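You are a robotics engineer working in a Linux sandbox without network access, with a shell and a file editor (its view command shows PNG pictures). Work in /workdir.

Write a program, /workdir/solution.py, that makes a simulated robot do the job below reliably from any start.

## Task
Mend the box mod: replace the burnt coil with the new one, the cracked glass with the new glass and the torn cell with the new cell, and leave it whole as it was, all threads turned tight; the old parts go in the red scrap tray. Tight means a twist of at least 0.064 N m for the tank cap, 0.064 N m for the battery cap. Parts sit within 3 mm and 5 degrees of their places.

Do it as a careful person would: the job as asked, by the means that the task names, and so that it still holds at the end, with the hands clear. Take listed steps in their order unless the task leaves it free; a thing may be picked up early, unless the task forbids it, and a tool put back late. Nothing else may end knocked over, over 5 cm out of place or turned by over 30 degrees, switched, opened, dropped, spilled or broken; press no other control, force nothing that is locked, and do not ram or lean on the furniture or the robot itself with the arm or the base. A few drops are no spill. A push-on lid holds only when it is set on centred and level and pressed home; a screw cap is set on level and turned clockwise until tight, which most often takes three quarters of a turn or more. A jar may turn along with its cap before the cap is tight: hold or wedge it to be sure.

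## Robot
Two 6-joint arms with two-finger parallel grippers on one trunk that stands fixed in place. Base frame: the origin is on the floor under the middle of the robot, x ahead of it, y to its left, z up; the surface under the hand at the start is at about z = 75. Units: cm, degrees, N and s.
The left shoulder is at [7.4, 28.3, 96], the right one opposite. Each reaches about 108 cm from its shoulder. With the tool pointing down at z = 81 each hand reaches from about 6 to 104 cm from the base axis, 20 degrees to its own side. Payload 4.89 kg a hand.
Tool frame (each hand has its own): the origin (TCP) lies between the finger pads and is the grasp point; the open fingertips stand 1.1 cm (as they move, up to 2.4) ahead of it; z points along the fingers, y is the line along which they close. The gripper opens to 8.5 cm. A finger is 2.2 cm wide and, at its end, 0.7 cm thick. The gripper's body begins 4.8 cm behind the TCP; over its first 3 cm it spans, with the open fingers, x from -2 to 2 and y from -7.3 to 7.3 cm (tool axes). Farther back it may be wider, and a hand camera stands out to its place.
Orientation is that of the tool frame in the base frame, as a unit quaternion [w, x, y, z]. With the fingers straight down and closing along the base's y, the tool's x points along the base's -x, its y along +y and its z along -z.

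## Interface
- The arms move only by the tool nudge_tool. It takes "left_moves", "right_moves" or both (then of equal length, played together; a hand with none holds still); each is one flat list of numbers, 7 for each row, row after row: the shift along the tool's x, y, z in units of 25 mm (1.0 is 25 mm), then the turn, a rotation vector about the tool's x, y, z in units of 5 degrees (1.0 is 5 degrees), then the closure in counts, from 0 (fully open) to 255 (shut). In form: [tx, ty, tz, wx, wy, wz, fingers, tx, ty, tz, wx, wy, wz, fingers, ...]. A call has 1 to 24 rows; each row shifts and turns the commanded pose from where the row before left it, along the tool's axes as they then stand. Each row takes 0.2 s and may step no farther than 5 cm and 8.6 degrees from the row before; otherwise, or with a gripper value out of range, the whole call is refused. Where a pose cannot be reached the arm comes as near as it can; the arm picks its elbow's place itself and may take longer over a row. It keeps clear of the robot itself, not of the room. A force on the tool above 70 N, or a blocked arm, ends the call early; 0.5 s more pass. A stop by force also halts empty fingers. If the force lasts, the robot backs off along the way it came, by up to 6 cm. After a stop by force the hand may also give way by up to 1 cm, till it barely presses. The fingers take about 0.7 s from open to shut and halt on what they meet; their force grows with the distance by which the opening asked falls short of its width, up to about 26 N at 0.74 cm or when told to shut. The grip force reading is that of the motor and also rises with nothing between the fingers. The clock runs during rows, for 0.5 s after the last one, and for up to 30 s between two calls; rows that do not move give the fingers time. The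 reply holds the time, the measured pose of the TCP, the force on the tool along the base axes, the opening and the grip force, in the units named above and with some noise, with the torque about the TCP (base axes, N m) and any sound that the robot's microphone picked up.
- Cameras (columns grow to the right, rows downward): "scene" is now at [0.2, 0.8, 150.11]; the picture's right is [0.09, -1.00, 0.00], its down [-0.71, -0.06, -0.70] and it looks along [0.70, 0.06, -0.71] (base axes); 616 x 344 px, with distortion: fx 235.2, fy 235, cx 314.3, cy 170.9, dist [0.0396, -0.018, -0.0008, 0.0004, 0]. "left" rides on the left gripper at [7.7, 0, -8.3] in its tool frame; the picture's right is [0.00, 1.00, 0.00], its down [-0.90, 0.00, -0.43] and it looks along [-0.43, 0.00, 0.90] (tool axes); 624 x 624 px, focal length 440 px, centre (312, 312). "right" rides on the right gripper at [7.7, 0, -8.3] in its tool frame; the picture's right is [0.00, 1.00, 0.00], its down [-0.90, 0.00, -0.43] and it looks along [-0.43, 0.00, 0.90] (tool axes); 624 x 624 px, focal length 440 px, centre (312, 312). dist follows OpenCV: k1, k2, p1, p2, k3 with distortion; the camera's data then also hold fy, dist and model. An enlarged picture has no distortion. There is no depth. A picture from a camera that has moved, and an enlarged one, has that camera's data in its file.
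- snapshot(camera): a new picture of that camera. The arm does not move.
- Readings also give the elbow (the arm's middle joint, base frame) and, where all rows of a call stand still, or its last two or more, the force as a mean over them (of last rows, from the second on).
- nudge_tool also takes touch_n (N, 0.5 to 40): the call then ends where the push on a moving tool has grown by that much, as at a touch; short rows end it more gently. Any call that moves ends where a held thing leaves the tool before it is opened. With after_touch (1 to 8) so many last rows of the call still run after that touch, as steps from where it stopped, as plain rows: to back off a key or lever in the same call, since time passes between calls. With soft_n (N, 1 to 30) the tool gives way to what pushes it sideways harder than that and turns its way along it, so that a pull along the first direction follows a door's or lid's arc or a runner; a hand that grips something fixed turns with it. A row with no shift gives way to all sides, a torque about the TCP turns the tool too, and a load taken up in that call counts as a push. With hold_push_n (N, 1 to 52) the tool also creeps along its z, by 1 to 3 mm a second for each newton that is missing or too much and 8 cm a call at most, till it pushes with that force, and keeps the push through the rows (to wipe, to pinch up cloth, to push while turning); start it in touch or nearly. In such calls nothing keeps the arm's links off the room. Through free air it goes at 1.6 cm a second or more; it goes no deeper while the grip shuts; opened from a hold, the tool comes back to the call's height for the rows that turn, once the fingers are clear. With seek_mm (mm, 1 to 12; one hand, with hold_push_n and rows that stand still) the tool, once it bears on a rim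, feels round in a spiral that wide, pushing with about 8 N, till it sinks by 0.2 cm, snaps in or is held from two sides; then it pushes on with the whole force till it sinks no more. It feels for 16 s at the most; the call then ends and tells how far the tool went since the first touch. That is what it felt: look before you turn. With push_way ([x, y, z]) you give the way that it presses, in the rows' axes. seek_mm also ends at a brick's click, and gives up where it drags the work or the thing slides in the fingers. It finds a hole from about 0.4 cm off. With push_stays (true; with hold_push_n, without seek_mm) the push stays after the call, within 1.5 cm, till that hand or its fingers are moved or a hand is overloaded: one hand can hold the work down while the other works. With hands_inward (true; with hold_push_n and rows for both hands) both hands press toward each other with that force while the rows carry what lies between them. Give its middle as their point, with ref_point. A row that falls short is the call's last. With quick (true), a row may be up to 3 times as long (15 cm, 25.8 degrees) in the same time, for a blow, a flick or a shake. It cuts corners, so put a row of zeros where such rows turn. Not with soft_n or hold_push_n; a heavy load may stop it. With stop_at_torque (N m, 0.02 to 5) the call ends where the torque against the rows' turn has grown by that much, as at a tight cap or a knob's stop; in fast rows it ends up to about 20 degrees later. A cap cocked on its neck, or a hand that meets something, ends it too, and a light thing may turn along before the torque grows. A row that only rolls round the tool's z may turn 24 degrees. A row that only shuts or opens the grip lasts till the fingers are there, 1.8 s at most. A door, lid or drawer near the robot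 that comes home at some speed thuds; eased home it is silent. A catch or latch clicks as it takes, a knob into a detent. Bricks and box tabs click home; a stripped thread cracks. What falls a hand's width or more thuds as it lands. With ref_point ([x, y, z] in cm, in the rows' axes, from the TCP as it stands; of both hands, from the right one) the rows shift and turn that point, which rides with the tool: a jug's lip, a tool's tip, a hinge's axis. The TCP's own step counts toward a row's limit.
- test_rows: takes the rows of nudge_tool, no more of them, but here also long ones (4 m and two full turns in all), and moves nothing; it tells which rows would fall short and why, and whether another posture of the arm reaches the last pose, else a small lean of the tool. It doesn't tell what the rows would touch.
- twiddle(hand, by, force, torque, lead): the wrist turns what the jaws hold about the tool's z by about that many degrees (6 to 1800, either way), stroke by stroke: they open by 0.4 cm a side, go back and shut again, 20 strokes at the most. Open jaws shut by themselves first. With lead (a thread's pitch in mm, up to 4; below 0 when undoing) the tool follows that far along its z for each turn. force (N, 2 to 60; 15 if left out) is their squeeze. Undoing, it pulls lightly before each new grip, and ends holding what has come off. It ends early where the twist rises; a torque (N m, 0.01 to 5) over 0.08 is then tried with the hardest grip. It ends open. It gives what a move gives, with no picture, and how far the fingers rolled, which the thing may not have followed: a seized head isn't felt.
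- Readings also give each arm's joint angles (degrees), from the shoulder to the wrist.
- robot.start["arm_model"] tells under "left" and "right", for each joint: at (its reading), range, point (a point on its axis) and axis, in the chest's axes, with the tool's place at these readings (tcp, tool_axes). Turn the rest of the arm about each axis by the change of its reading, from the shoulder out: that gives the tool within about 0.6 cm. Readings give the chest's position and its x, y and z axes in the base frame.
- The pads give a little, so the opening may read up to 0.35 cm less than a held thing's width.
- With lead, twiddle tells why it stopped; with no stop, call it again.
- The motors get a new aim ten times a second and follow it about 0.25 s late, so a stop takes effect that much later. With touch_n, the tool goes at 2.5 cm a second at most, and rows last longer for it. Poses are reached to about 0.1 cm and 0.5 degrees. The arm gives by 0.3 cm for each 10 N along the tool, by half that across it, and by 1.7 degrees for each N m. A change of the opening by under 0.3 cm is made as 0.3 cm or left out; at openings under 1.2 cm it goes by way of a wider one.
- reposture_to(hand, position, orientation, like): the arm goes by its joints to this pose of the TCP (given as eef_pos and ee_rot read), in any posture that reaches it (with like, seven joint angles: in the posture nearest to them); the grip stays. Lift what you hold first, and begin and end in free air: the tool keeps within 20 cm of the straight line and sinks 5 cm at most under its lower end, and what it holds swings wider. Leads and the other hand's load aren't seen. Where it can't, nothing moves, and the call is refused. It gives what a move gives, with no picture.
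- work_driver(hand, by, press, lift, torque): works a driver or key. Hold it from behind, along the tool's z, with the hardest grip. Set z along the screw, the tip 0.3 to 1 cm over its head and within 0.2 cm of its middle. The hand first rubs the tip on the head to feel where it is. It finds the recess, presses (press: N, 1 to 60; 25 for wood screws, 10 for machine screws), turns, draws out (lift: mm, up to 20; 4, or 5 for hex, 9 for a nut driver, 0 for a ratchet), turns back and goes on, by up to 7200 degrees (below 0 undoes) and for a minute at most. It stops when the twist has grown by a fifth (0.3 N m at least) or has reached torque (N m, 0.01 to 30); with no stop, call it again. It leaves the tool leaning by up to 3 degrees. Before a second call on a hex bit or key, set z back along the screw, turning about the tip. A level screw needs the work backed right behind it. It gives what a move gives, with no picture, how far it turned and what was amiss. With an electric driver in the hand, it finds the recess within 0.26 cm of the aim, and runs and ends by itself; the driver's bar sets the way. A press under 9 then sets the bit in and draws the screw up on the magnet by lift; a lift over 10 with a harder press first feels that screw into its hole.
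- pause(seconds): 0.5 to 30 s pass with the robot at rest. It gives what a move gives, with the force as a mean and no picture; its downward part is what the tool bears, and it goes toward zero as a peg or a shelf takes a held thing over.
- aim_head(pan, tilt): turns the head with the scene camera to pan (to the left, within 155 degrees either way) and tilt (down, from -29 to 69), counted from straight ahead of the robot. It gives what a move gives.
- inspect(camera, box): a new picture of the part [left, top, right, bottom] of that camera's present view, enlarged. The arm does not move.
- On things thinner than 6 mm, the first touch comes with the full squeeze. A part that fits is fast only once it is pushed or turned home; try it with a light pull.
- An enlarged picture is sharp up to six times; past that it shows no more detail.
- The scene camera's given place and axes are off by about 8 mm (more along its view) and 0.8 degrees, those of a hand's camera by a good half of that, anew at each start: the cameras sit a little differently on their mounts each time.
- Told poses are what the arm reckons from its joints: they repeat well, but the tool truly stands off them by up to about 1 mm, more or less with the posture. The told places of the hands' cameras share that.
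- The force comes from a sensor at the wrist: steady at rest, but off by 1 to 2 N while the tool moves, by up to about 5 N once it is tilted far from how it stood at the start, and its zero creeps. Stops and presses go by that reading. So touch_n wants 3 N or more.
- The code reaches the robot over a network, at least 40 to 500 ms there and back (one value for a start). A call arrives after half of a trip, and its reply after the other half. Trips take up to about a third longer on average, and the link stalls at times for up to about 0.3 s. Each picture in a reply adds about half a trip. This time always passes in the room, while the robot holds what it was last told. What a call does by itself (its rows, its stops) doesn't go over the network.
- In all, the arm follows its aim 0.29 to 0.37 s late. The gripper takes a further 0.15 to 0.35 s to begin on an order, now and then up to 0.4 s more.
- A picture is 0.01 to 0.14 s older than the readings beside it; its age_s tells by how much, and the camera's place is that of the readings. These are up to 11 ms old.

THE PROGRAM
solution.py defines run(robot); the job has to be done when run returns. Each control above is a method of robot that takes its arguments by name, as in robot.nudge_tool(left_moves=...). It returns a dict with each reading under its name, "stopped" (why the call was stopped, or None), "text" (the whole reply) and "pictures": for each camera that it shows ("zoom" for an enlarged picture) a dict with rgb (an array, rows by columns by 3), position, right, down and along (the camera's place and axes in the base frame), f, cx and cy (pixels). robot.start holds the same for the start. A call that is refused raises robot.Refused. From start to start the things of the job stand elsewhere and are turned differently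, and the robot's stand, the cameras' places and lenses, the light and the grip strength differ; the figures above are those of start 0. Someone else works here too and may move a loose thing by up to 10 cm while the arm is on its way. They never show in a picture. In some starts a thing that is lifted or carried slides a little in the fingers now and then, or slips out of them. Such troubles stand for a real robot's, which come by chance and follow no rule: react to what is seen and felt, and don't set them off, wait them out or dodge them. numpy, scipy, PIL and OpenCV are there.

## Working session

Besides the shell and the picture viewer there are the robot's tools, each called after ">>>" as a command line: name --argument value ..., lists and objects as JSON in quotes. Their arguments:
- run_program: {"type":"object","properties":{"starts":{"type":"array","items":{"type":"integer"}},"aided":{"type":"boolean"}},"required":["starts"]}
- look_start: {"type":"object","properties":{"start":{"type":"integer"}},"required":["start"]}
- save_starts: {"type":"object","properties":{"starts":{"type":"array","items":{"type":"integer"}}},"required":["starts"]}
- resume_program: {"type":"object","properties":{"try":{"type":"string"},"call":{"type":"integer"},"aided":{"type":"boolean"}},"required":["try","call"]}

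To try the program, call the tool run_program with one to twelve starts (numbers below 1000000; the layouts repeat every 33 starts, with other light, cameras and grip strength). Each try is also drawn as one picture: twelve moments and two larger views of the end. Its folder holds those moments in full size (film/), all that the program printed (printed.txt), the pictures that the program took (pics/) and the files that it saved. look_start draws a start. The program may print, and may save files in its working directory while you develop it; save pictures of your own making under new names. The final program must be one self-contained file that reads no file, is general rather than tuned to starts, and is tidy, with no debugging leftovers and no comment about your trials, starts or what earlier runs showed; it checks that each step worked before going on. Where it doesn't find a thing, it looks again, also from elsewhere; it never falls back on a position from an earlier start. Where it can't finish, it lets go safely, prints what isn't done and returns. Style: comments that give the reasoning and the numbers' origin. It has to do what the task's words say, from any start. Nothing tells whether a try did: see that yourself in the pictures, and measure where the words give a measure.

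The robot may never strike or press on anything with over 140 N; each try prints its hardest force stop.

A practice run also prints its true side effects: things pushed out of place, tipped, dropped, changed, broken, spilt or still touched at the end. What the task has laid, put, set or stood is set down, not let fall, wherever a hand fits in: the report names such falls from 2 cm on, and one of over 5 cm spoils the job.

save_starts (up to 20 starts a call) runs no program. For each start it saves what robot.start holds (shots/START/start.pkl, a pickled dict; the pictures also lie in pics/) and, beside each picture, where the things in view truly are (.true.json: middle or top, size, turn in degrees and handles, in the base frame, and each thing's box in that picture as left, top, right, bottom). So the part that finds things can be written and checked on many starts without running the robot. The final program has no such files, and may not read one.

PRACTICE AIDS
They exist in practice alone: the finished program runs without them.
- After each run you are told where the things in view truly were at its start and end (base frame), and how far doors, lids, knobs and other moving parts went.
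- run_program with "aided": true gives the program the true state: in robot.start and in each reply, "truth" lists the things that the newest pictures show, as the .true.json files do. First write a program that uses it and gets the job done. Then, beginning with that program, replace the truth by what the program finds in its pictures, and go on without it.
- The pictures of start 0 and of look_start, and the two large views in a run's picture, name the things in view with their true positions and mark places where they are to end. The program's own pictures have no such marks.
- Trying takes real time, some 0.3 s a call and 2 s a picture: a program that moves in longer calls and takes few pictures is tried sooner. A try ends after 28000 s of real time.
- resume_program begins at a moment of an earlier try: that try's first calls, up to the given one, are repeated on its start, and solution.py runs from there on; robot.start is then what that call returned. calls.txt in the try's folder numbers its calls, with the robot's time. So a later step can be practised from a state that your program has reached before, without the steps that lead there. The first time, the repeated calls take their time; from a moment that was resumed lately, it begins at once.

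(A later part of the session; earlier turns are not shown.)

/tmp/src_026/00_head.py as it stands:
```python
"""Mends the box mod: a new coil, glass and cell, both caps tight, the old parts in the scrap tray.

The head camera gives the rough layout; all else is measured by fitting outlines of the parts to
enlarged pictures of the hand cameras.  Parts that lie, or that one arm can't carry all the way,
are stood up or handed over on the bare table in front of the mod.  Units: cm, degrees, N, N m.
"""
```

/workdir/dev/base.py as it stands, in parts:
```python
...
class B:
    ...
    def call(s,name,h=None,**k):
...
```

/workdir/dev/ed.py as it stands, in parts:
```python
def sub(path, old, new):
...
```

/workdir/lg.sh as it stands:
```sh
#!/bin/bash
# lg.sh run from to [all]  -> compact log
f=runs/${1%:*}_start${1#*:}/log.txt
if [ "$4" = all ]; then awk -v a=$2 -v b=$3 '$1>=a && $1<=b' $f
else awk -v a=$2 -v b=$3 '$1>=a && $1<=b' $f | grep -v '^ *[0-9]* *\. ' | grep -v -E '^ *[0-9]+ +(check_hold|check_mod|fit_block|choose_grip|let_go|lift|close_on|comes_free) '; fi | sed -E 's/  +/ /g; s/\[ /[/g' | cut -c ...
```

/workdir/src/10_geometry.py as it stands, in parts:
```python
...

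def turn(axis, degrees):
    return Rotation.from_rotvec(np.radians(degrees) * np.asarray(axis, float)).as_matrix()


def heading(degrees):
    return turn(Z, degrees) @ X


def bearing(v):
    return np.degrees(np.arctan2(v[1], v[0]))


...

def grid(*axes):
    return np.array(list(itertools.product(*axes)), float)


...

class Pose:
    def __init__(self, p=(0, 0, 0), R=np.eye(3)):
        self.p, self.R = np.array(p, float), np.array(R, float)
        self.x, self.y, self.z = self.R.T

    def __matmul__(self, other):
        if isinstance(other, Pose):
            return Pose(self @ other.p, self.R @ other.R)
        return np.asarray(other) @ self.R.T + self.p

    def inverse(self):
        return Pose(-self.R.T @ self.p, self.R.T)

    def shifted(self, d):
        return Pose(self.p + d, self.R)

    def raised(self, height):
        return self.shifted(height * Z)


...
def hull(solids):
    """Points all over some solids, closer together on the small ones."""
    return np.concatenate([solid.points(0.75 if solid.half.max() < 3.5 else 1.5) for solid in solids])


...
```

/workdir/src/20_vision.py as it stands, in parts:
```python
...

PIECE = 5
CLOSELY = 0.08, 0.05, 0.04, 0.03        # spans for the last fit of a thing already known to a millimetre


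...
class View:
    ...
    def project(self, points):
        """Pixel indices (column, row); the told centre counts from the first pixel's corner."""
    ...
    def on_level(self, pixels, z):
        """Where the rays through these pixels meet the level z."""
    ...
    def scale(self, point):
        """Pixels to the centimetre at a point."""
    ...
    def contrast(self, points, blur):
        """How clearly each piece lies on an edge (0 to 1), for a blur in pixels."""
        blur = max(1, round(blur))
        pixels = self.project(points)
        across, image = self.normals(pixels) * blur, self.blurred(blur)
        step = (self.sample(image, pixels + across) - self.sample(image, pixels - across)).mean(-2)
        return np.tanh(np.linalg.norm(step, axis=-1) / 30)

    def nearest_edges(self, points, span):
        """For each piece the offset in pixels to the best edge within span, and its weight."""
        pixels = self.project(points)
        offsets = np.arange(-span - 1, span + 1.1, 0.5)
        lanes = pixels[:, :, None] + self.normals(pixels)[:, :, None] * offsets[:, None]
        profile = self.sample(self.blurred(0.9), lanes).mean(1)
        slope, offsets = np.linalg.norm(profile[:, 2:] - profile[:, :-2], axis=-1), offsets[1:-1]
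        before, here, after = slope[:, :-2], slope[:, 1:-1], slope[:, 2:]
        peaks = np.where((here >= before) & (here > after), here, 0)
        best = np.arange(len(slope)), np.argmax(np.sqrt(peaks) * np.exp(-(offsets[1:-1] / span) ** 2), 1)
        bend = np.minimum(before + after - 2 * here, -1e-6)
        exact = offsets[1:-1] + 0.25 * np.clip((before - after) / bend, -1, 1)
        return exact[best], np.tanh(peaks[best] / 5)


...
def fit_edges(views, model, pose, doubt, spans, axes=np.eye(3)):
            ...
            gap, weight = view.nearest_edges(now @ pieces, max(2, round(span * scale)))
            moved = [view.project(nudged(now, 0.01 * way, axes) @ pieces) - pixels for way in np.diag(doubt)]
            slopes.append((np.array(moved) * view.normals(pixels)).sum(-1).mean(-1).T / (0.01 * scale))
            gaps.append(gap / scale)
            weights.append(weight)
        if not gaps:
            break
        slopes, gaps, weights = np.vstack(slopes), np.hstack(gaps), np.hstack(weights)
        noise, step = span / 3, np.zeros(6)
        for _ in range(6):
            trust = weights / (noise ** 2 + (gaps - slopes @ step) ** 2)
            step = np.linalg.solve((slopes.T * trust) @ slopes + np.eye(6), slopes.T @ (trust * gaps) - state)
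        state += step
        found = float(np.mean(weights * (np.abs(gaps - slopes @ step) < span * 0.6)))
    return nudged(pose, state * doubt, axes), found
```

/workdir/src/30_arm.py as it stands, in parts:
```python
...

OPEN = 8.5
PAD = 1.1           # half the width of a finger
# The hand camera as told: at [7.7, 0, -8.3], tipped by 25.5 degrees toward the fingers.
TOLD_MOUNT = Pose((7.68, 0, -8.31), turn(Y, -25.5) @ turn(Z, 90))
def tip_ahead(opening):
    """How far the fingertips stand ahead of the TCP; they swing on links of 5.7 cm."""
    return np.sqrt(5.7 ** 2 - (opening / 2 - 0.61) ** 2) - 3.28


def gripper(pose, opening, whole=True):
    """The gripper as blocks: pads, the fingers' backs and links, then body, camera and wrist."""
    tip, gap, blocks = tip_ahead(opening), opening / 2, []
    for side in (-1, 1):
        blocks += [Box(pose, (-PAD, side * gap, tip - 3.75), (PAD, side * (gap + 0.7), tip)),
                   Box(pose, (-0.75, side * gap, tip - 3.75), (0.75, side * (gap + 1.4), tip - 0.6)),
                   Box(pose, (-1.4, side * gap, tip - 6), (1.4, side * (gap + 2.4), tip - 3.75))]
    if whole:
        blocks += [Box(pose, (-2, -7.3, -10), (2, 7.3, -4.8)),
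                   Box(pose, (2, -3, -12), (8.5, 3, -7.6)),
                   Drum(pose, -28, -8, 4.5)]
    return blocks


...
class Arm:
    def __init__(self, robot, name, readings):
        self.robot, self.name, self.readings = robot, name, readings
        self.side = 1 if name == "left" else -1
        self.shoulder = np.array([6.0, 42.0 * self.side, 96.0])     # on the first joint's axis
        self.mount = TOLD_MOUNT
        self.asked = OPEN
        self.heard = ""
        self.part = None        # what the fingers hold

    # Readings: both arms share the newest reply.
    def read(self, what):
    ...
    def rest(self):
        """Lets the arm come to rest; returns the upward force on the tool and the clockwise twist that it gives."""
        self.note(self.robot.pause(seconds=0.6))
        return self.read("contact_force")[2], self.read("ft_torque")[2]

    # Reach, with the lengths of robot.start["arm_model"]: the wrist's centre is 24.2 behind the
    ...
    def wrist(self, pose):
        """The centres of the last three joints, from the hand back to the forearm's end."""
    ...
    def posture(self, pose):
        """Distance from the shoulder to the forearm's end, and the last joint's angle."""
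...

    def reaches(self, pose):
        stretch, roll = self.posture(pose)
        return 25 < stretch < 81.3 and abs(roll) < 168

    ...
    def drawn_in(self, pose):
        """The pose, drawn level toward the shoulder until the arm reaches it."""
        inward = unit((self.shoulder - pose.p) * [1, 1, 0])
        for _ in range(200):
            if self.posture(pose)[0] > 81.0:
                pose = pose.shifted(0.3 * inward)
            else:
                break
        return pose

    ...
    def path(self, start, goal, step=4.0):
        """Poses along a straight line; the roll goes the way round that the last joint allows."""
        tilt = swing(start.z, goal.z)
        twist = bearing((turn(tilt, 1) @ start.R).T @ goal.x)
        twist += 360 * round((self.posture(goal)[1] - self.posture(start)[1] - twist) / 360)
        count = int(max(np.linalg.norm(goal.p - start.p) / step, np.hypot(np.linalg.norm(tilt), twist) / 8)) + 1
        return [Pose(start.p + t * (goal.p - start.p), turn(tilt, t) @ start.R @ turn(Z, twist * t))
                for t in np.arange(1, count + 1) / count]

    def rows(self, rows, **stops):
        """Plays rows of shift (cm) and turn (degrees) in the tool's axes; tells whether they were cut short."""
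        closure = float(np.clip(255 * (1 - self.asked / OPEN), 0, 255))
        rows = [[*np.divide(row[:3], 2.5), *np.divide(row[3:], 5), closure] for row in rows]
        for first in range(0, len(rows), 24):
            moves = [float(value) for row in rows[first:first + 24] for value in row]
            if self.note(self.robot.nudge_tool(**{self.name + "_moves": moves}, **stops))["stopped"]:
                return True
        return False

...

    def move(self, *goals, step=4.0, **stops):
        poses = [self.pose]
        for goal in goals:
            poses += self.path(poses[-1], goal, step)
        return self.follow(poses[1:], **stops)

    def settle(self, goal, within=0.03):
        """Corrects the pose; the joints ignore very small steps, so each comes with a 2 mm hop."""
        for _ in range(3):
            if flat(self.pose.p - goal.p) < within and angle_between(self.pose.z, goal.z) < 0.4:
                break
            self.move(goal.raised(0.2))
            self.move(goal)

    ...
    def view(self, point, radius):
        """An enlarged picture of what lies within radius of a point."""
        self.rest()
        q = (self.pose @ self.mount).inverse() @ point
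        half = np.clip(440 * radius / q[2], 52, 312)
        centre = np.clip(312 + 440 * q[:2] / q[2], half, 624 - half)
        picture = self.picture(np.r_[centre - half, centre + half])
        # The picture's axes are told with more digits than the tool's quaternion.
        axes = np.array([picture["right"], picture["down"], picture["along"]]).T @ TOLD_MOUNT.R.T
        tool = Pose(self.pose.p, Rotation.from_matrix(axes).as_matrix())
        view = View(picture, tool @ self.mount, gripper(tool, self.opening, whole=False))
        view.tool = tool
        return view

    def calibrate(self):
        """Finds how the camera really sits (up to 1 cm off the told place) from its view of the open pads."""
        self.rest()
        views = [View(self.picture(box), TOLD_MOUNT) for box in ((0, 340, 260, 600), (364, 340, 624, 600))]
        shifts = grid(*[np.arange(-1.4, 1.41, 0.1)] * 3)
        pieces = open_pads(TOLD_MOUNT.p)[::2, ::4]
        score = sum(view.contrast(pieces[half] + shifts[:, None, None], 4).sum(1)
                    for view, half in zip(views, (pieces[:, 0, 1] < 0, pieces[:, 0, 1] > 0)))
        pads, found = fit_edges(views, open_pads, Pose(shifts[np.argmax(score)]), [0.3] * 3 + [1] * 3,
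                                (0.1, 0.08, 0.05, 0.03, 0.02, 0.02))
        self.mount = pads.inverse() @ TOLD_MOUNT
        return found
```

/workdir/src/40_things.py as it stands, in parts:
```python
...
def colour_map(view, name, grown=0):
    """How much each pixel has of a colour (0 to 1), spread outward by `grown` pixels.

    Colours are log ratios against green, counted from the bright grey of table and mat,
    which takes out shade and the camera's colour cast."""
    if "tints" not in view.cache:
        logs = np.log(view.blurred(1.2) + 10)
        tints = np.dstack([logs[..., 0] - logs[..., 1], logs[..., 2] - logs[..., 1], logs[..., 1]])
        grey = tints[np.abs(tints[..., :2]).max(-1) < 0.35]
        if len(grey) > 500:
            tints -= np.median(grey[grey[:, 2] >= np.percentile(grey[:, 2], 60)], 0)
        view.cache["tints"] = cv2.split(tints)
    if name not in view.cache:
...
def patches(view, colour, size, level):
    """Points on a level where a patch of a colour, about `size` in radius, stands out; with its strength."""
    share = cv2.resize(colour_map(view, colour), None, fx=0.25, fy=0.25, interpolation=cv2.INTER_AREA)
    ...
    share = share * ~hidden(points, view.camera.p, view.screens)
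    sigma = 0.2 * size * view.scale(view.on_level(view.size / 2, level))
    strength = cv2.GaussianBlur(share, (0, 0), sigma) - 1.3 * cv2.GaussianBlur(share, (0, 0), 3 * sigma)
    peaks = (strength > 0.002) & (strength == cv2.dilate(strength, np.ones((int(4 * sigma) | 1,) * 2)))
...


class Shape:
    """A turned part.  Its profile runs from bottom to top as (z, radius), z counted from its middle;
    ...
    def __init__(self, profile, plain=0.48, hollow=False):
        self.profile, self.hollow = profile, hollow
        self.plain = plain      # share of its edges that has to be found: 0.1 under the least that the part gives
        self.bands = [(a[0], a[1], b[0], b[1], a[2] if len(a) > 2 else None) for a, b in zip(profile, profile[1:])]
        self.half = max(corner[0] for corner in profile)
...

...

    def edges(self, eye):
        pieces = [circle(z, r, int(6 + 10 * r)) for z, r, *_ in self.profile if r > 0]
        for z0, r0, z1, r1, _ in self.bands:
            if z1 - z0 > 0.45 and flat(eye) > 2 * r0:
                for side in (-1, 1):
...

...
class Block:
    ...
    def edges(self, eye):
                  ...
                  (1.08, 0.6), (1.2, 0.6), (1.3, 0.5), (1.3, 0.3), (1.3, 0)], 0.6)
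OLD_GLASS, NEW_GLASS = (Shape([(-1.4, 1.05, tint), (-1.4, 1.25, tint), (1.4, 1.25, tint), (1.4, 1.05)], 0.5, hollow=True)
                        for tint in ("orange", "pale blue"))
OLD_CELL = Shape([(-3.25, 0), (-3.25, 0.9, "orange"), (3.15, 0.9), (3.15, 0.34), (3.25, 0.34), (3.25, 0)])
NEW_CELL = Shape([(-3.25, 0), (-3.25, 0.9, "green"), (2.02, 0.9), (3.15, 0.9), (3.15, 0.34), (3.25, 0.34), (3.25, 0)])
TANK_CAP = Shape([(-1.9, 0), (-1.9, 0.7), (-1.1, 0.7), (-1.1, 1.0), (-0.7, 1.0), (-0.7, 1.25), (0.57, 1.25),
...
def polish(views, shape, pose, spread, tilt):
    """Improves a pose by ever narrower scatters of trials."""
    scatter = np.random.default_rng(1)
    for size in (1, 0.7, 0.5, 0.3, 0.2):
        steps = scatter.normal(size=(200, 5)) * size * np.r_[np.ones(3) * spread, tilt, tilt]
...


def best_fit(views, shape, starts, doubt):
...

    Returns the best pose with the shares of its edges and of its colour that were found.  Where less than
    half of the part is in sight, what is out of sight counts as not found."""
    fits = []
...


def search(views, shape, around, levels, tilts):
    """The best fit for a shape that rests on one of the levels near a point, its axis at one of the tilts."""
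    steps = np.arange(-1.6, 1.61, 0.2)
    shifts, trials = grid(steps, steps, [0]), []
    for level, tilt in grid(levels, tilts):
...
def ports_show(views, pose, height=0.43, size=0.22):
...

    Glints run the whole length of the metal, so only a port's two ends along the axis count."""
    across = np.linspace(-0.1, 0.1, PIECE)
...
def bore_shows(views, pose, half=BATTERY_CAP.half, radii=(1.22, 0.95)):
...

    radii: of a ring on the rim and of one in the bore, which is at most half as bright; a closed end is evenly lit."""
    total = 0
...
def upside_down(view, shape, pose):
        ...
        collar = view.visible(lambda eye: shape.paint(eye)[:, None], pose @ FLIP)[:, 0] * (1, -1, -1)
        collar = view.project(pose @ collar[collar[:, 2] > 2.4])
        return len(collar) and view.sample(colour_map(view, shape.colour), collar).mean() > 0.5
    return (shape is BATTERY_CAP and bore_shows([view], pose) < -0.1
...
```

View /workdir/runs/031_start45/film.png

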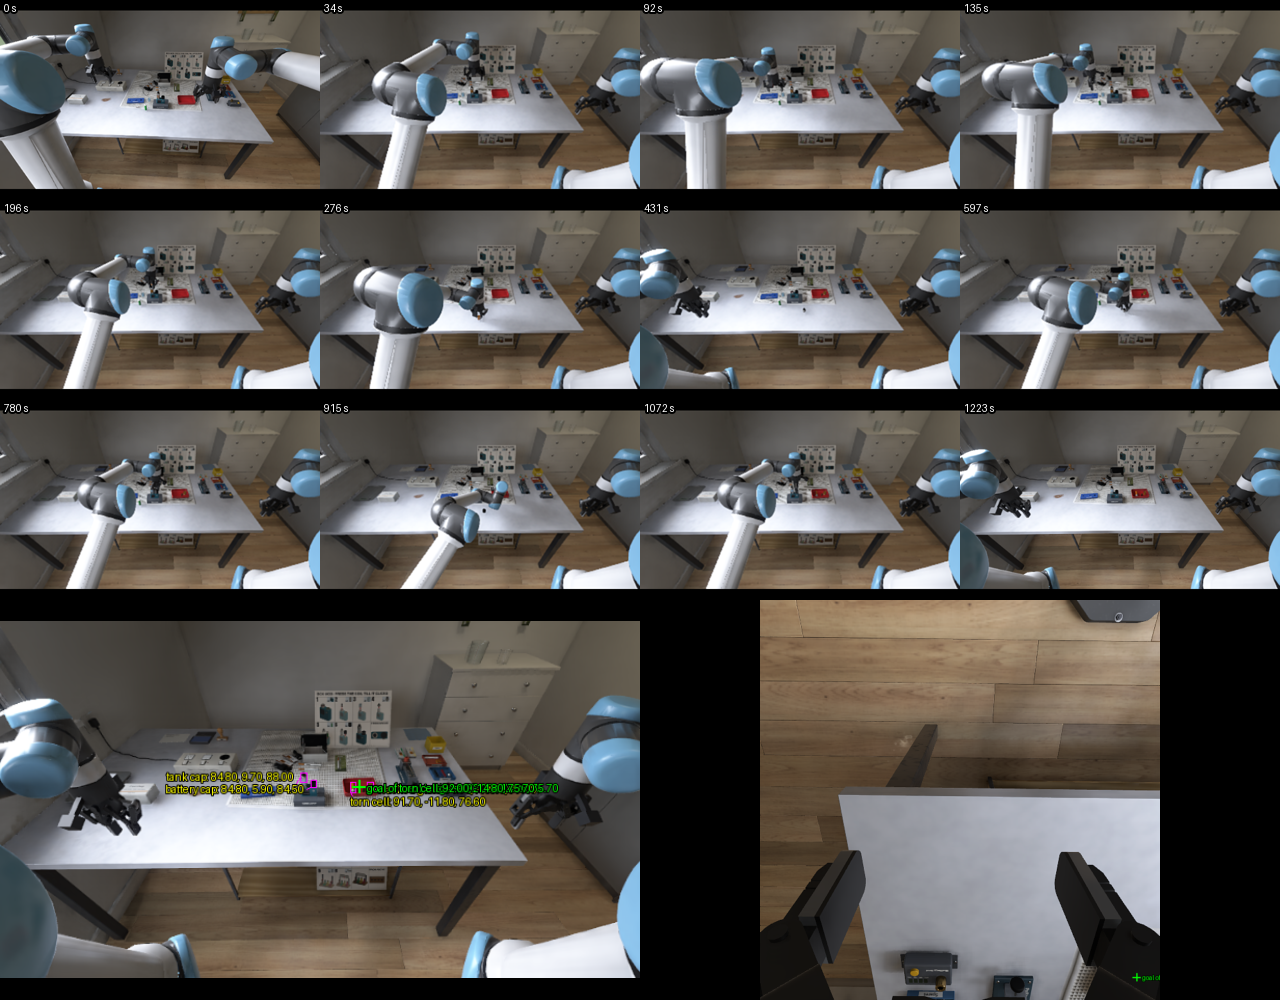

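```bash
cd /workdir && W=170 ./lg.sh 031:39 150 185; echo; W=170 ./lg.sh 031:45 485 510; grep TRUTH runs/031_start45/log.txt | tail -8
```

```text
 151 fit (v25) found 0.49 moved [-0. -0. 0.] paint 1.00
 151 fit (v25) found 0.49 moved [-0. -0. 0.] paint 1.00
 151 fit (v25) found 0.26 moved [0. 0. -0.] paint 1.00
 151 fit (v25) found 0.31 moved [-0. -0.01 0. ] paint 1.00
 151 fit (v25) found 0.28 moved [-0. -0. -0.] paint 0.99
 151 fit (v25) found 0.25 moved [-0. -0. -0.] paint 1.00
 151 fit (v25) found 0.28 moved [0.01 0.03 0.03] paint 1.00
 151 fit (v25) found 0.20 moved [-0. -0.01 -0.01] paint 1.00
 151 = check_hold None held [-0.01 -0. 2.5 ] tilt -0.2 
 152 TRUTH burnt coil [82.9, -32.8, 78.0] yaw -105.0 tilt 0
 153 TRUTH burnt coil [83.0, -32.9, 77.0] yaw -105.0 tilt 0
 155 = let_go P[82.99 -32.87 76.98] z[0. 0. 1.] 
 155 check_part burnt coil right
 157 fit (v26) found 0.68 moved [-0.01 -0.02 0.01] paint 1.00
 157 fit (v26) found 0.68 moved [0.01 0. 0.01] paint 1.00
 157 fit (v26) found 0.68 moved [-0.05 -0.12 0.01] paint 1.00
 157 fit (v26) found 0.37 moved [-0.02 -0.11 0.01] paint 1.00
 157 fit (v26) found 0.48 moved [-0.05 -0.03 -0. ] paint 1.00
 157 fit (v26) found 0.72 moved [-0.11 0. 0.01] paint 1.00
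 157 fit (v26) found 0.45 moved [0.06 -0.1 0. ] paint 1.00
 157 = check_part None P[82.98 -32.88 76.96] z[-0. -0. 1.] 
 157 = scrap True 
 157 fit new coil
 157 = choose_grip left tilt -90 P[85.03 13.36 77.96] z[-0. -0. -1.] 
 159 TRUTH new coil [90.0, 14.4, 75.9] yaw 92.0 tilt 90
 160 TRUTH new coil [93.3, 15.2, 75.9] yaw 92.0 tilt 90
 160 check_part new coil left
 162 fit (v27) found 0.29 moved [0.01 -0.03 -0. ] paint 0.00
 162 fit (v27) found 0.37 moved [0.01 -0. 0.01] paint 0.00
 162 fit (v27) found 0.39 moved [0. -0.01 -0.01] paint 0.00
 162 fit (v27) found 0.50 moved [-0.02 -0.01 -0. ] paint 0.00
 162 fit (v27) found 0.44 moved [-0.02 0. -0.01] paint 0.00
 162 fit (v27) found 0.32 moved [-0.03 -0.02 -0. ] paint 0.00
 162 fit (v27) found 0.36 moved [0.01 -0.03 -0. ] paint 0.00
 162 !! Mishap('the new coil is not as it was')
 162 find new coil
 162 identify new coil [85.03 13.36 76.02] (75.11)
 169 fit (v28 v29) found 0.32 moved [0.02 0. -0.01] paint 0.00
 169 fit (v28 v29) found 0.38 moved [0.01 -0.02 -0.03] paint 0.00
 169 fit (v28 v29) found 0.35 moved [0.03 0.02 -0.06] paint 0.00
 169 fit (v28 v29) found 0.37 moved [-0.02 0. 0.01] paint 0.00
 169 fit (v28 v29) found 0.36 moved [-0.01 -0. 0. ] paint 0.00
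 169 fit (v28 v29) found 0.32 moved [0.02 0. 0. ] paint 0.00
 169 fit (v28 v29) found 0.37 moved [0.04 0.02 -0.02] paint 0.00
 169 fit (v28 v29) found 0.36 moved [-0. -0.02 -0.01] paint 0.00
 169 fit (v28 v29) found 0.29 moved [-0.02 -0.03 0.05] paint 0.00
 169 fit (v28 v29) found 0.37 moved [-0.02 -0.01 0.03] paint 0.00
 169 fit (v28 v29) found 0.33 moved [-0.01 -0.02 -0.01] paint 0.00
 169 fit (v28 v29) found 0.34 moved [-0.01 -0.01 -0.03] paint 0.00
 169 fit (v28 v29) found 0.31 moved [-0.02 -0. 0.03] paint 0.00
 169 fit (v28 v29) found 0.35 moved [0.01 -0.02 0.05] paint 0.00
 169 fit (v28 v29) found 0.34 moved [0.01 0. 0. ] paint 0.00
 169 fit (v28 v29) found 0.37 moved [0.01 0.01 -0.05] paint 0.00
 169 fit (v28 v29) found 0.37 moved [-0.02 -0.02 0.03] paint 0.00
 169 fit (v28 v29) found 0.34 moved [0. 0. 0.06] paint 0.00
 169 fit (v28 v29) found 0.33 moved [-0.03 -0.03 0.11] paint 0.00
 169 fit (v28 v29) found 0.37 moved [-0.01 -0.02 0.06] paint 0.00
 169 fit (v28 v29) found 0.35 moved [-0. 0.01 -0.03] paint 0.00
 169 fit (v28 v29) found 0.43 moved [0. -0. -0.] paint 0.00
 169 fit (v28 v29) found 0.41 moved [-0. -0.02 -0.01] paint 0.00
 169 fit (v28 v29) found 0.30 moved [0. 0.01 0. ] paint 0.00
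 169 = identify False (9s)
 169 seek new coil [85.03 13.36 76.02]
 172 identify new coil [92.87 15.32 76.96] (75.11)
 178 fit (v31 v32) found 0.63 moved [0.01 -0. 0. ] paint 1.00
 178 fit (v31 v32) found 0.84 moved [-0.01 0. 0.01] paint 1.00
 178 fit (v31 v32) found 0.59 moved [-0.02 0.05 0.02] paint 0.93
 178 fit (v31 v32) found 0.46 moved [0. -0. -0.] paint 0.89
 178 fit (v31 v32) found 0.61 moved [-0.03 0.08 0.09] paint 1.00
 178 fit (v31 v32) found 0.38 moved [0.04 -0. -0.06] paint 0.57
 178 fit (v31 v32) found 0.47 moved [-0.05 -0. 0.05] paint 0.70
 178 fit (v31 v32) found 0.52 moved [0.01 0.01 0.06] paint 0.92
 178 fit (v31 v32) found 0.40 moved [-0. 0.02 -0. ] paint 0.58
 178 fit (v31 v32) found 0.49 moved [0.01 0.01 -0.16] paint 0.55
 178 fit (v31 v32) found 0.37 moved [-0.01 0.01 -0.03] paint 0.79
 178 fit (v31 v32) found 0.34 moved [0.02 0.03 0.01] paint 0.54
 178 = identify True P[93.32 15.22 75.9 ] z[1. 0.02 0. ] 
 178 fit new coil
 178 = choose_grip left tilt -102 P[92.86 15.2 78.01] z[0.21 0. -0.98] 
 180 check_part new coil left
 182 fit (v33) found 0.92 moved [0.01 0.05 0.02] paint 1.00
 182 fit (v33) found 0.90 moved [-0.02 0.01 0.02] paint 1.00
 182 fit (v33) found 0.80 moved [0.05 0.01 -0.01] paint 0.93
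 182 fit (v33) found 0.90 moved [-0.02 -0.11 0.02] paint 1.00
 182 fit (v33) found 0.43 moved [-0.03 -0.01 0. ] paint 0.60
 182 fit (v33) found 0.40 moved [-0.03 -0.01 0. ] paint 0.54
 182 fit (v33) found 0.53 moved [0.02 -0.07 -0. ] paint 0.58
 182 = check_part None P[93.34 15.26 75.9 ] z[1. 0.02 0. ] 

 486 = let_go P[84.78 6.01 81.74] z[0. 0.01 1. ] 
 486 height_on_mod new cell left
 488 fit (v61) found 0.40 moved [-0.01 -0.01 0. ] 
 488 = check_mod None [84.8 7.85 74.96] yaw 0.6 
 488 fit (v61) found 0.75 moved [-0.01 -0.01 0.02] paint 0.00
 488 = height_on_mod -0.02 
 488 = fit True 
 488 fit battery cap
 488 = choose_grip left tilt 0 P[70.78 -0.09 78.12] z[-0. 0. -1.] 
 489 TRUTH battery cap [70.7, 5.5, 76.1] yaw -178.0 tilt 0
 490 TRUTH battery cap [70.6, 6.0, 76.1] yaw -178.0 tilt 0
 490 check_part battery cap left
 492 fit (v62) found 0.07 moved [0. -0. -0.] paint 0.00
 492 fit (v62) found 0.12 moved [0.01 -0.02 0. ] paint 0.00
 492 fit (v62) found 0.12 moved [0.02 -0.01 -0. ] paint 0.00
 492 fit (v62) found 0.10 moved [0. -0. -0.] paint 0.00
 492 fit (v62) found 0.07 moved [-0.02 -0.02 -0. ] paint 0.00
 492 fit (v62) found 0.09 moved [0. -0.03 0. ] paint 0.00
 492 fit (v62) found 0.08 moved [-0.01 0.02 0. ] paint 0.00
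 492 !! Mishap('the battery cap is not as it was')
 492 find battery cap
 492 identify battery cap [70.78 -0.09 76.1 ] (75.11)
 499 fit (v63 v64) found 0.84 moved [0.05 -0.01 -0. ] paint 1.00
 499 fit (v63 v64) found 0.99 moved [0.01 0.01 0.01] paint 1.00
 499 fit (v63 v64) found 0.39 moved [-0.05 0. -0.03] paint 1.00
 499 fit (v63 v64) found 0.59 moved [0.04 0. 0.01] paint 1.00
 499 fit (v63 v64) found 0.32 moved [-0.02 0. -0.05] paint 0.90
 499 fit (v63 v64) found 0.57 moved [-0.01 -0.01 -0. ] paint 0.99
 499 fit (v63 v64) found 0.78 moved [-0.01 -0.05 -0.04] paint 0.96
 499 fit (v63 v64) found 0.85 moved [0. -0.05 -0.03] paint 1.00
 499 fit (v63 v64) found 0.45 moved [-0.08 0.01 -0.01] paint 0.96
 499 fit (v63 v64) found 0.38 moved [0.03 0.04 0.03] paint 1.00
 499 fit (v63 v64) found 0.34 moved [0. -0.02 0.01] paint 0.93
 499 fit (v63 v64) found 0.58 moved [0.02 0.04 0.02] paint 0.99
 499 fit (v63 v64) found 0.35 moved [0.03 -0. -0.02] paint 0.66
 499 fit (v63 v64) found 0.33 moved [0.04 -0.03 -0.02] paint 0.71
 499 fit (v63 v64) found 0.36 moved [0.04 0.01 -0.02] paint 0.99
 499 fit (v63 v64) found 0.51 moved [-0.05 0.03 -0.01] paint 0.93
 499 fit (v63 v64) found 0.36 moved [0.08 -0.04 0.01] paint 0.74
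 499 fit (v63 v64) found 0.33 moved [0.02 -0.01 0.02] paint 0.50
 499 fit (v63 v64) found 0.37 moved [0.03 -0.03 -0. ] paint 0.66
 499 fit (v63 v64) found 0.43 moved [0.02 -0.01 -0.05] paint 0.70
 499 fit (v63 v64) found 0.35 moved [-0.03 0.02 -0. ] paint 0.94
 499 fit (v63 v64) found 0.46 moved [-0.08 0.05 -0.02] paint 0.90
 499 fit (v63 v64) found 0.40 moved [-0.02 0.06 0.04] paint 0.74
 499 fit (v63 v64) found 0.29 moved [0.04 -0.01 0.01] paint 0.58
 499 = identify False (5s)
 499 seek battery cap [70.78 -0.09 76.1 ]
 502 identify battery cap [70.54 5.52 76.96] (75.11)
 508 fit (v66 v67) found 0.87 moved [0.01 0.01 -0.06] paint 0.83
 508 fit (v66 v67) found 0.81 moved [0. 0. 0.] paint 0.83
 508 fit (v66 v67) found 0.35 moved [-0. -0.01 0.01] paint 0.85
 508 fit (v66 v67) found 0.36 moved [-0.03 0.02 0.02] paint 0.83
 508 fit (v66 v67) found 0.32 moved [-0.01 -0. 0.02] paint 0.86
 508 fit (v66 v67) found 0.38 moved [0.03 -0.01 -0.1 ] paint 0.71
 508 fit (v66 v67) found 0.80 moved [0.01 0.01 0.05] paint 0.83
 508 fit (v66 v67) found 0.87 moved [0. 0. -0.1] paint 0.83
 508 fit (v66 v67) found 0.41 moved [0. -0.02 0. ] paint 0.84
 508 fit (v66 v67) found 0.37 moved [0.01 0.03 -0.06] paint 0.85
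 508 fit (v66 v67) found 0.30 moved [-0.01 0.01 0. ] paint 0.81
 508 fit (v66 v67) found 0.31 moved [0.01 0.01 0.03] paint 0.70
 508 = identify True P[70.62 6.1 75.94] z[-0. -0. 1.] 
 508 fit battery cap
 508 = choose_grip left tilt 0 P[70.62 6.1 77.96] z[0. 0. -1.] 
 510 check_part battery cap left
 483    TRUTH new cell [84.7, 5.9, 84.5] yaw -163.0 tilt 1
 484    TRUTH new cell [84.8, 5.9, 81.9] yaw -162.0 tilt 1
 489    TRUTH battery cap [70.7, 5.5, 76.1] yaw -178.0 tilt 0
 490    TRUTH battery cap [70.6, 6.0, 76.1] yaw -178.0 tilt 0
 516    TRUTH battery cap [70.6, 6.0, 78.2] yaw -178.0 tilt 0
 517    TRUTH battery cap [84.7, 5.9, 89.5] yaw -73.0 tilt 0
 522    TRUTH battery cap [84.8, 5.8, 86.7] yaw -73.0 tilt 0
 523    TRUTH battery cap [84.8, 5.8, 84.7] yaw -73.0 tilt 1
```

```bash
cd /workdir && rm -rf src_031 && cp -r src src_031 && cat dev/ed.py && cat > /tmp/t1.py <<'EOF'
exec(open('dev/ed.py').read())
open('src/00_head.py','w').write('''"""Mends the box mod: a new coil, glass and cell, both caps tight, the old parts in the scrap tray.

The head camera gives the rough layout; all else is measured by fitting outlines of the parts to
enlarged pictures of the hand cameras.  Parts that lie, or that one arm can't carry all the way,
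are stood up or handed over on the bare table in front of the mod.  The steps keep the order of the
card behind the work.  Each is checked by sight or feel, and is taken up again from a new look if it
failed or a thing was moved.  Units: cm, degrees, N, N m.
"""

''')
# geometry
sub('10','''class Pose:
    def __init__''','''class Pose:
    """A place with its axes; `a @ b` takes a pose or points b out of a's axes."""

    def __init__''')
sub('10','''def turn(axis, degrees):
''','''def turn(axis, degrees):
    """Rotation matrix; the axis's length multiplies the angle, so a rotation vector goes with 1."""
''')
sub('10','''def heading(degrees):
''','''def heading(degrees):
    """The level direction that has this bearing."""
''')
sub('10','''def bearing(v):
''','''def bearing(v):
    """Angle from x toward y."""
''')
sub('10','''def grid(*axes):
''','''def grid(*axes):
    """All combinations of the values, one to a row."""
''')
sub('10','''    """Points all over some solids, closer together on the small ones."""''',
'''    """Points all over some solids; on the small ones about as close together as a finger is thick."""''')
# vision
sub('20','''PIECE = 5
CLOSELY = 0.08, 0.05, 0.04, 0.03        # spans for the last fit of a thing already known to a millimetre
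''','''PIECE = 5                               # points to a piece
CLOSELY = 0.08, 0.05, 0.04, 0.03        # spans for the last fit of a thing already known to a millimetre
''')
sub('20','''        """How clearly each piece lies on an edge (0 to 1), for a blur in pixels."""''',
'''        """How clearly each piece lies on an edge (0 to 1), for a blur in pixels.

        A step of 30 levels counts as clear, so that a glint weighs little more than a plain edge."""''')
sub('20','''        """For each piece the offset in pixels to the best edge within span, and its weight."""''',
'''        """For each piece the offset in pixels to the best edge within span, and its weight.

        Strong and near edges are preferred; a parabola through the peak gives the fraction of a pixel.
        The weight saturates from 5 levels to the pixel on, well above the pictures' grain."""''')
sub('20','''        noise, step = span / 3, np.zeros(6)
''','''        # Gaps far beyond the noise are other things' edges and lose their weight; `doubt` acts as a prior.
        noise, step = span / 3, np.zeros(6)
''')
# arm
sub('30','''OPEN = 8.5
PAD = 1.1           # half the width of a finger
''','''OPEN = 8.5          # the gripper's full opening
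PAD = 1.1           # half the width of a finger
''')
sub('30','''    """How far the fingertips stand ahead of the TCP; they swing on links of 5.7 cm."""''',
'''    """How far the fingertips stand ahead of the TCP: 1.1 open and up to 2.4, as they swing on links of 5.7."""''')
sub('30','''    """The gripper as blocks: pads, the fingers' backs and links, then body, camera and wrist."""''',
'''    """The gripper as blocks of the told sizes: pads, the fingers' backs and links, then body, camera and wrist."""''')
sub('30','''        self.asked = OPEN
        self.heard = ""
        self.part = None        # what the fingers hold
''','''        self.asked = OPEN       # the opening that goes with each row
        self.heard = ""         # sounds since this was last cleared
        self.part = None        # what the fingers hold
        self.unloaded = 0.0     # the upward force read just before they closed on it; the sensor's zero creeps
''')
sub('30','''        """Lets the arm come to rest; returns the upward force on the tool and the clockwise twist that it gives."""
        self.note''','''        """Lets the arm come to rest; returns the upward force on the tool and the clockwise twist that it gives.

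        0.6 s covers the arm's lag (0.37 s) and a picture's age (0.14 s)."""
        self.note''')
sub('30','''    def reaches(self, pose):
''','''    def reaches(self, pose):
        """Keeps 0.4 short of the straight arm (81.7), clear of the folded one, and within the last joint's turn."""
''')
sub('30','''            if self.posture(pose)[0] > 81.0:
                pose = pose.shifted(0.3 * inward)
            else:
                break
        return pose''','''            if self.posture(pose)[0] <= 81.0:
                break
            pose = pose.shifted(0.3 * inward)
        return pose''')
sub('30','''        """Poses along a straight line; the roll goes the way round that the last joint allows."""''',
'''        """Poses along a straight line, within a row's limits of 5 cm and 8.6 degrees.

        The roll goes the way round that the last joint allows."""''')
sub('30','''        """Plays rows of shift (cm) and turn (degrees) in the tool's axes; tells whether they were cut short."""''',
'''        """Plays rows of shift (cm) and turn (degrees) in the tool's axes; tells whether they were cut short.

        nudge_tool counts in 2.5 cm, 5 degrees and 255ths of the opening, and takes 24 rows to a call."""''')
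sub('30','''    def move(self, *goals, step=4.0, **stops):
''','''    def move(self, *goals, step=4.0, **stops):
        """Goes straight from goal to goal in rows of `step`; tells whether that was cut short."""
''')
sub('30','''    def settle(self, goal, within=0.03):
        """Corrects the pose; the joints ignore very small steps, so each comes with a 2 mm hop."""''',
'''    def settle(self, goal, within=0.03):
        """Corrects the pose to within the coil's play; the joints ignore very small steps, so each has a 2 mm hop."""''')
sub('30','''        """An enlarged picture of what lies within radius of a point."""
        self.rest()
''','''        """An enlarged picture of what lies within radius of a point."""
        self.rest()
        # The camera has 624 pixels a side and a focal length of 440; a box of 104 is the sixfold limit.
''')
sub('30','''        """Finds how the camera really sits (up to 1 cm off the told place) from its view of the open pads."""
        self.rest()
''','''        """Finds how the camera really sits (up to 1 cm off the told place) from its view of the open pads.

        They lie in the picture's lower corners.  Returns the share of their edges that was found."""
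        self.rest()
''')
# things
sub('40','''    which takes out shade and the camera's colour cast."""''',
'''    which takes out shade and the camera's colour cast.  Each ramp rises from the nearest
    other colour on the bench to the thing's own."""''')
sub('40','''    sigma = 0.2 * size * view.scale(view.on_level(view.size / 2, level))
''','''    # The surround counts for more than the middle, so that a wide field of the colour is no patch.
    sigma = 0.2 * size * view.scale(view.on_level(view.size / 2, level))
''')
sub('40','''        self.plain = plain      # share of its edges that has to be found: 0.1 under the least that the part gives
''','''        self.plain = plain      # share of its edges that proves it; higher for a form that chance matches easily
''')
sub('40','''    def edges(self, eye):
        pieces = [circle''','''    def edges(self, eye):
        """A ring at each corner of the profile, and the outlines of the longer bands."""
        pieces = [circle''')
sub('40','''OLD_GLASS, NEW_GLASS = (Shape([(-1.4, 1.05, tint), (-1.4, 1.25, tint), (1.4, 1.25, tint), (1.4, 1.05)], 0.5, hollow=True)
                        for tint in ("orange", "pale blue"))
''','''OLD_GLASS, NEW_GLASS = (
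    Shape([(-1.4, 1.05, tint), (-1.4, 1.25, tint), (1.4, 1.25, tint), (1.4, 1.05)], 0.5, hollow=True)
    for tint in ("orange", "pale blue"))
''')
sub('40','''    scatter = np.random.default_rng(1)
''','''    scatter = np.random.default_rng(1)      # seeded, so that the same pictures give the same answer
''')
sub('40','''    half of the part is in sight, what is out of sight counts as not found."""''',
'''    half of the part is in sight, what is out of sight counts as not found.  Edges are the finer
    evidence, so colour only settles near ties."""''')
sub('40','''    steps = np.arange(-1.6, 1.61, 0.2)
''','''    steps = np.arange(-1.6, 1.61, 0.2)      # a patch of colour lies up to half a small part off its middle
''')
sub('40','''    Glints run the whole length of the metal, so only a port's two ends along the axis count."""''',
'''    height, size: of a port over the coil's middle, and its radius.  Glints run the whole length of
    the metal, so only a port's two ends along the axis count."""''')
sub('40','''    radii: of a ring on the rim and of one in the bore, which is at most half as bright; a closed end is evenly lit."""''',
'''    radii: of a ring on the rim and of one in the bore.  A bore is at most half as bright (a log ratio
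    of 0.7) and a closed end is evenly lit (0), so 0.3 parts the two."""''')
sub('40','''        collar = view.project(pose @ collar[collar[:, 2] > 2.4])
        return len(collar) and view''','''        collar = view.project(pose @ collar[collar[:, 2] > 2.4])        # the white band begins at 2.02
        return len(collar) > 0 and view''')
EOF
python3 /tmp/t1.py
```

```text
def sub(path, old, new):
    path='/workdir/src/'+[f for f in __import__('os').listdir('/workdir/src') if f.startswith(path)][0] if path[0].isdigit() else path
    s=open(path).read(); assert s.count(old)==1, (path, s.count(old), old); open(path,'w').write(s.replace(old,new))
def between(path, a, b, new):
    path='/workdir/src/'+[f for f in __import__('os').listdir('/workdir/src') if f.startswith(path)][0]
    s=open(path).read(); i=s.index(a); j=s.index(b,i+1) if b else len(s); open(path,'w').write(s[:i]+new+s[j:])
```

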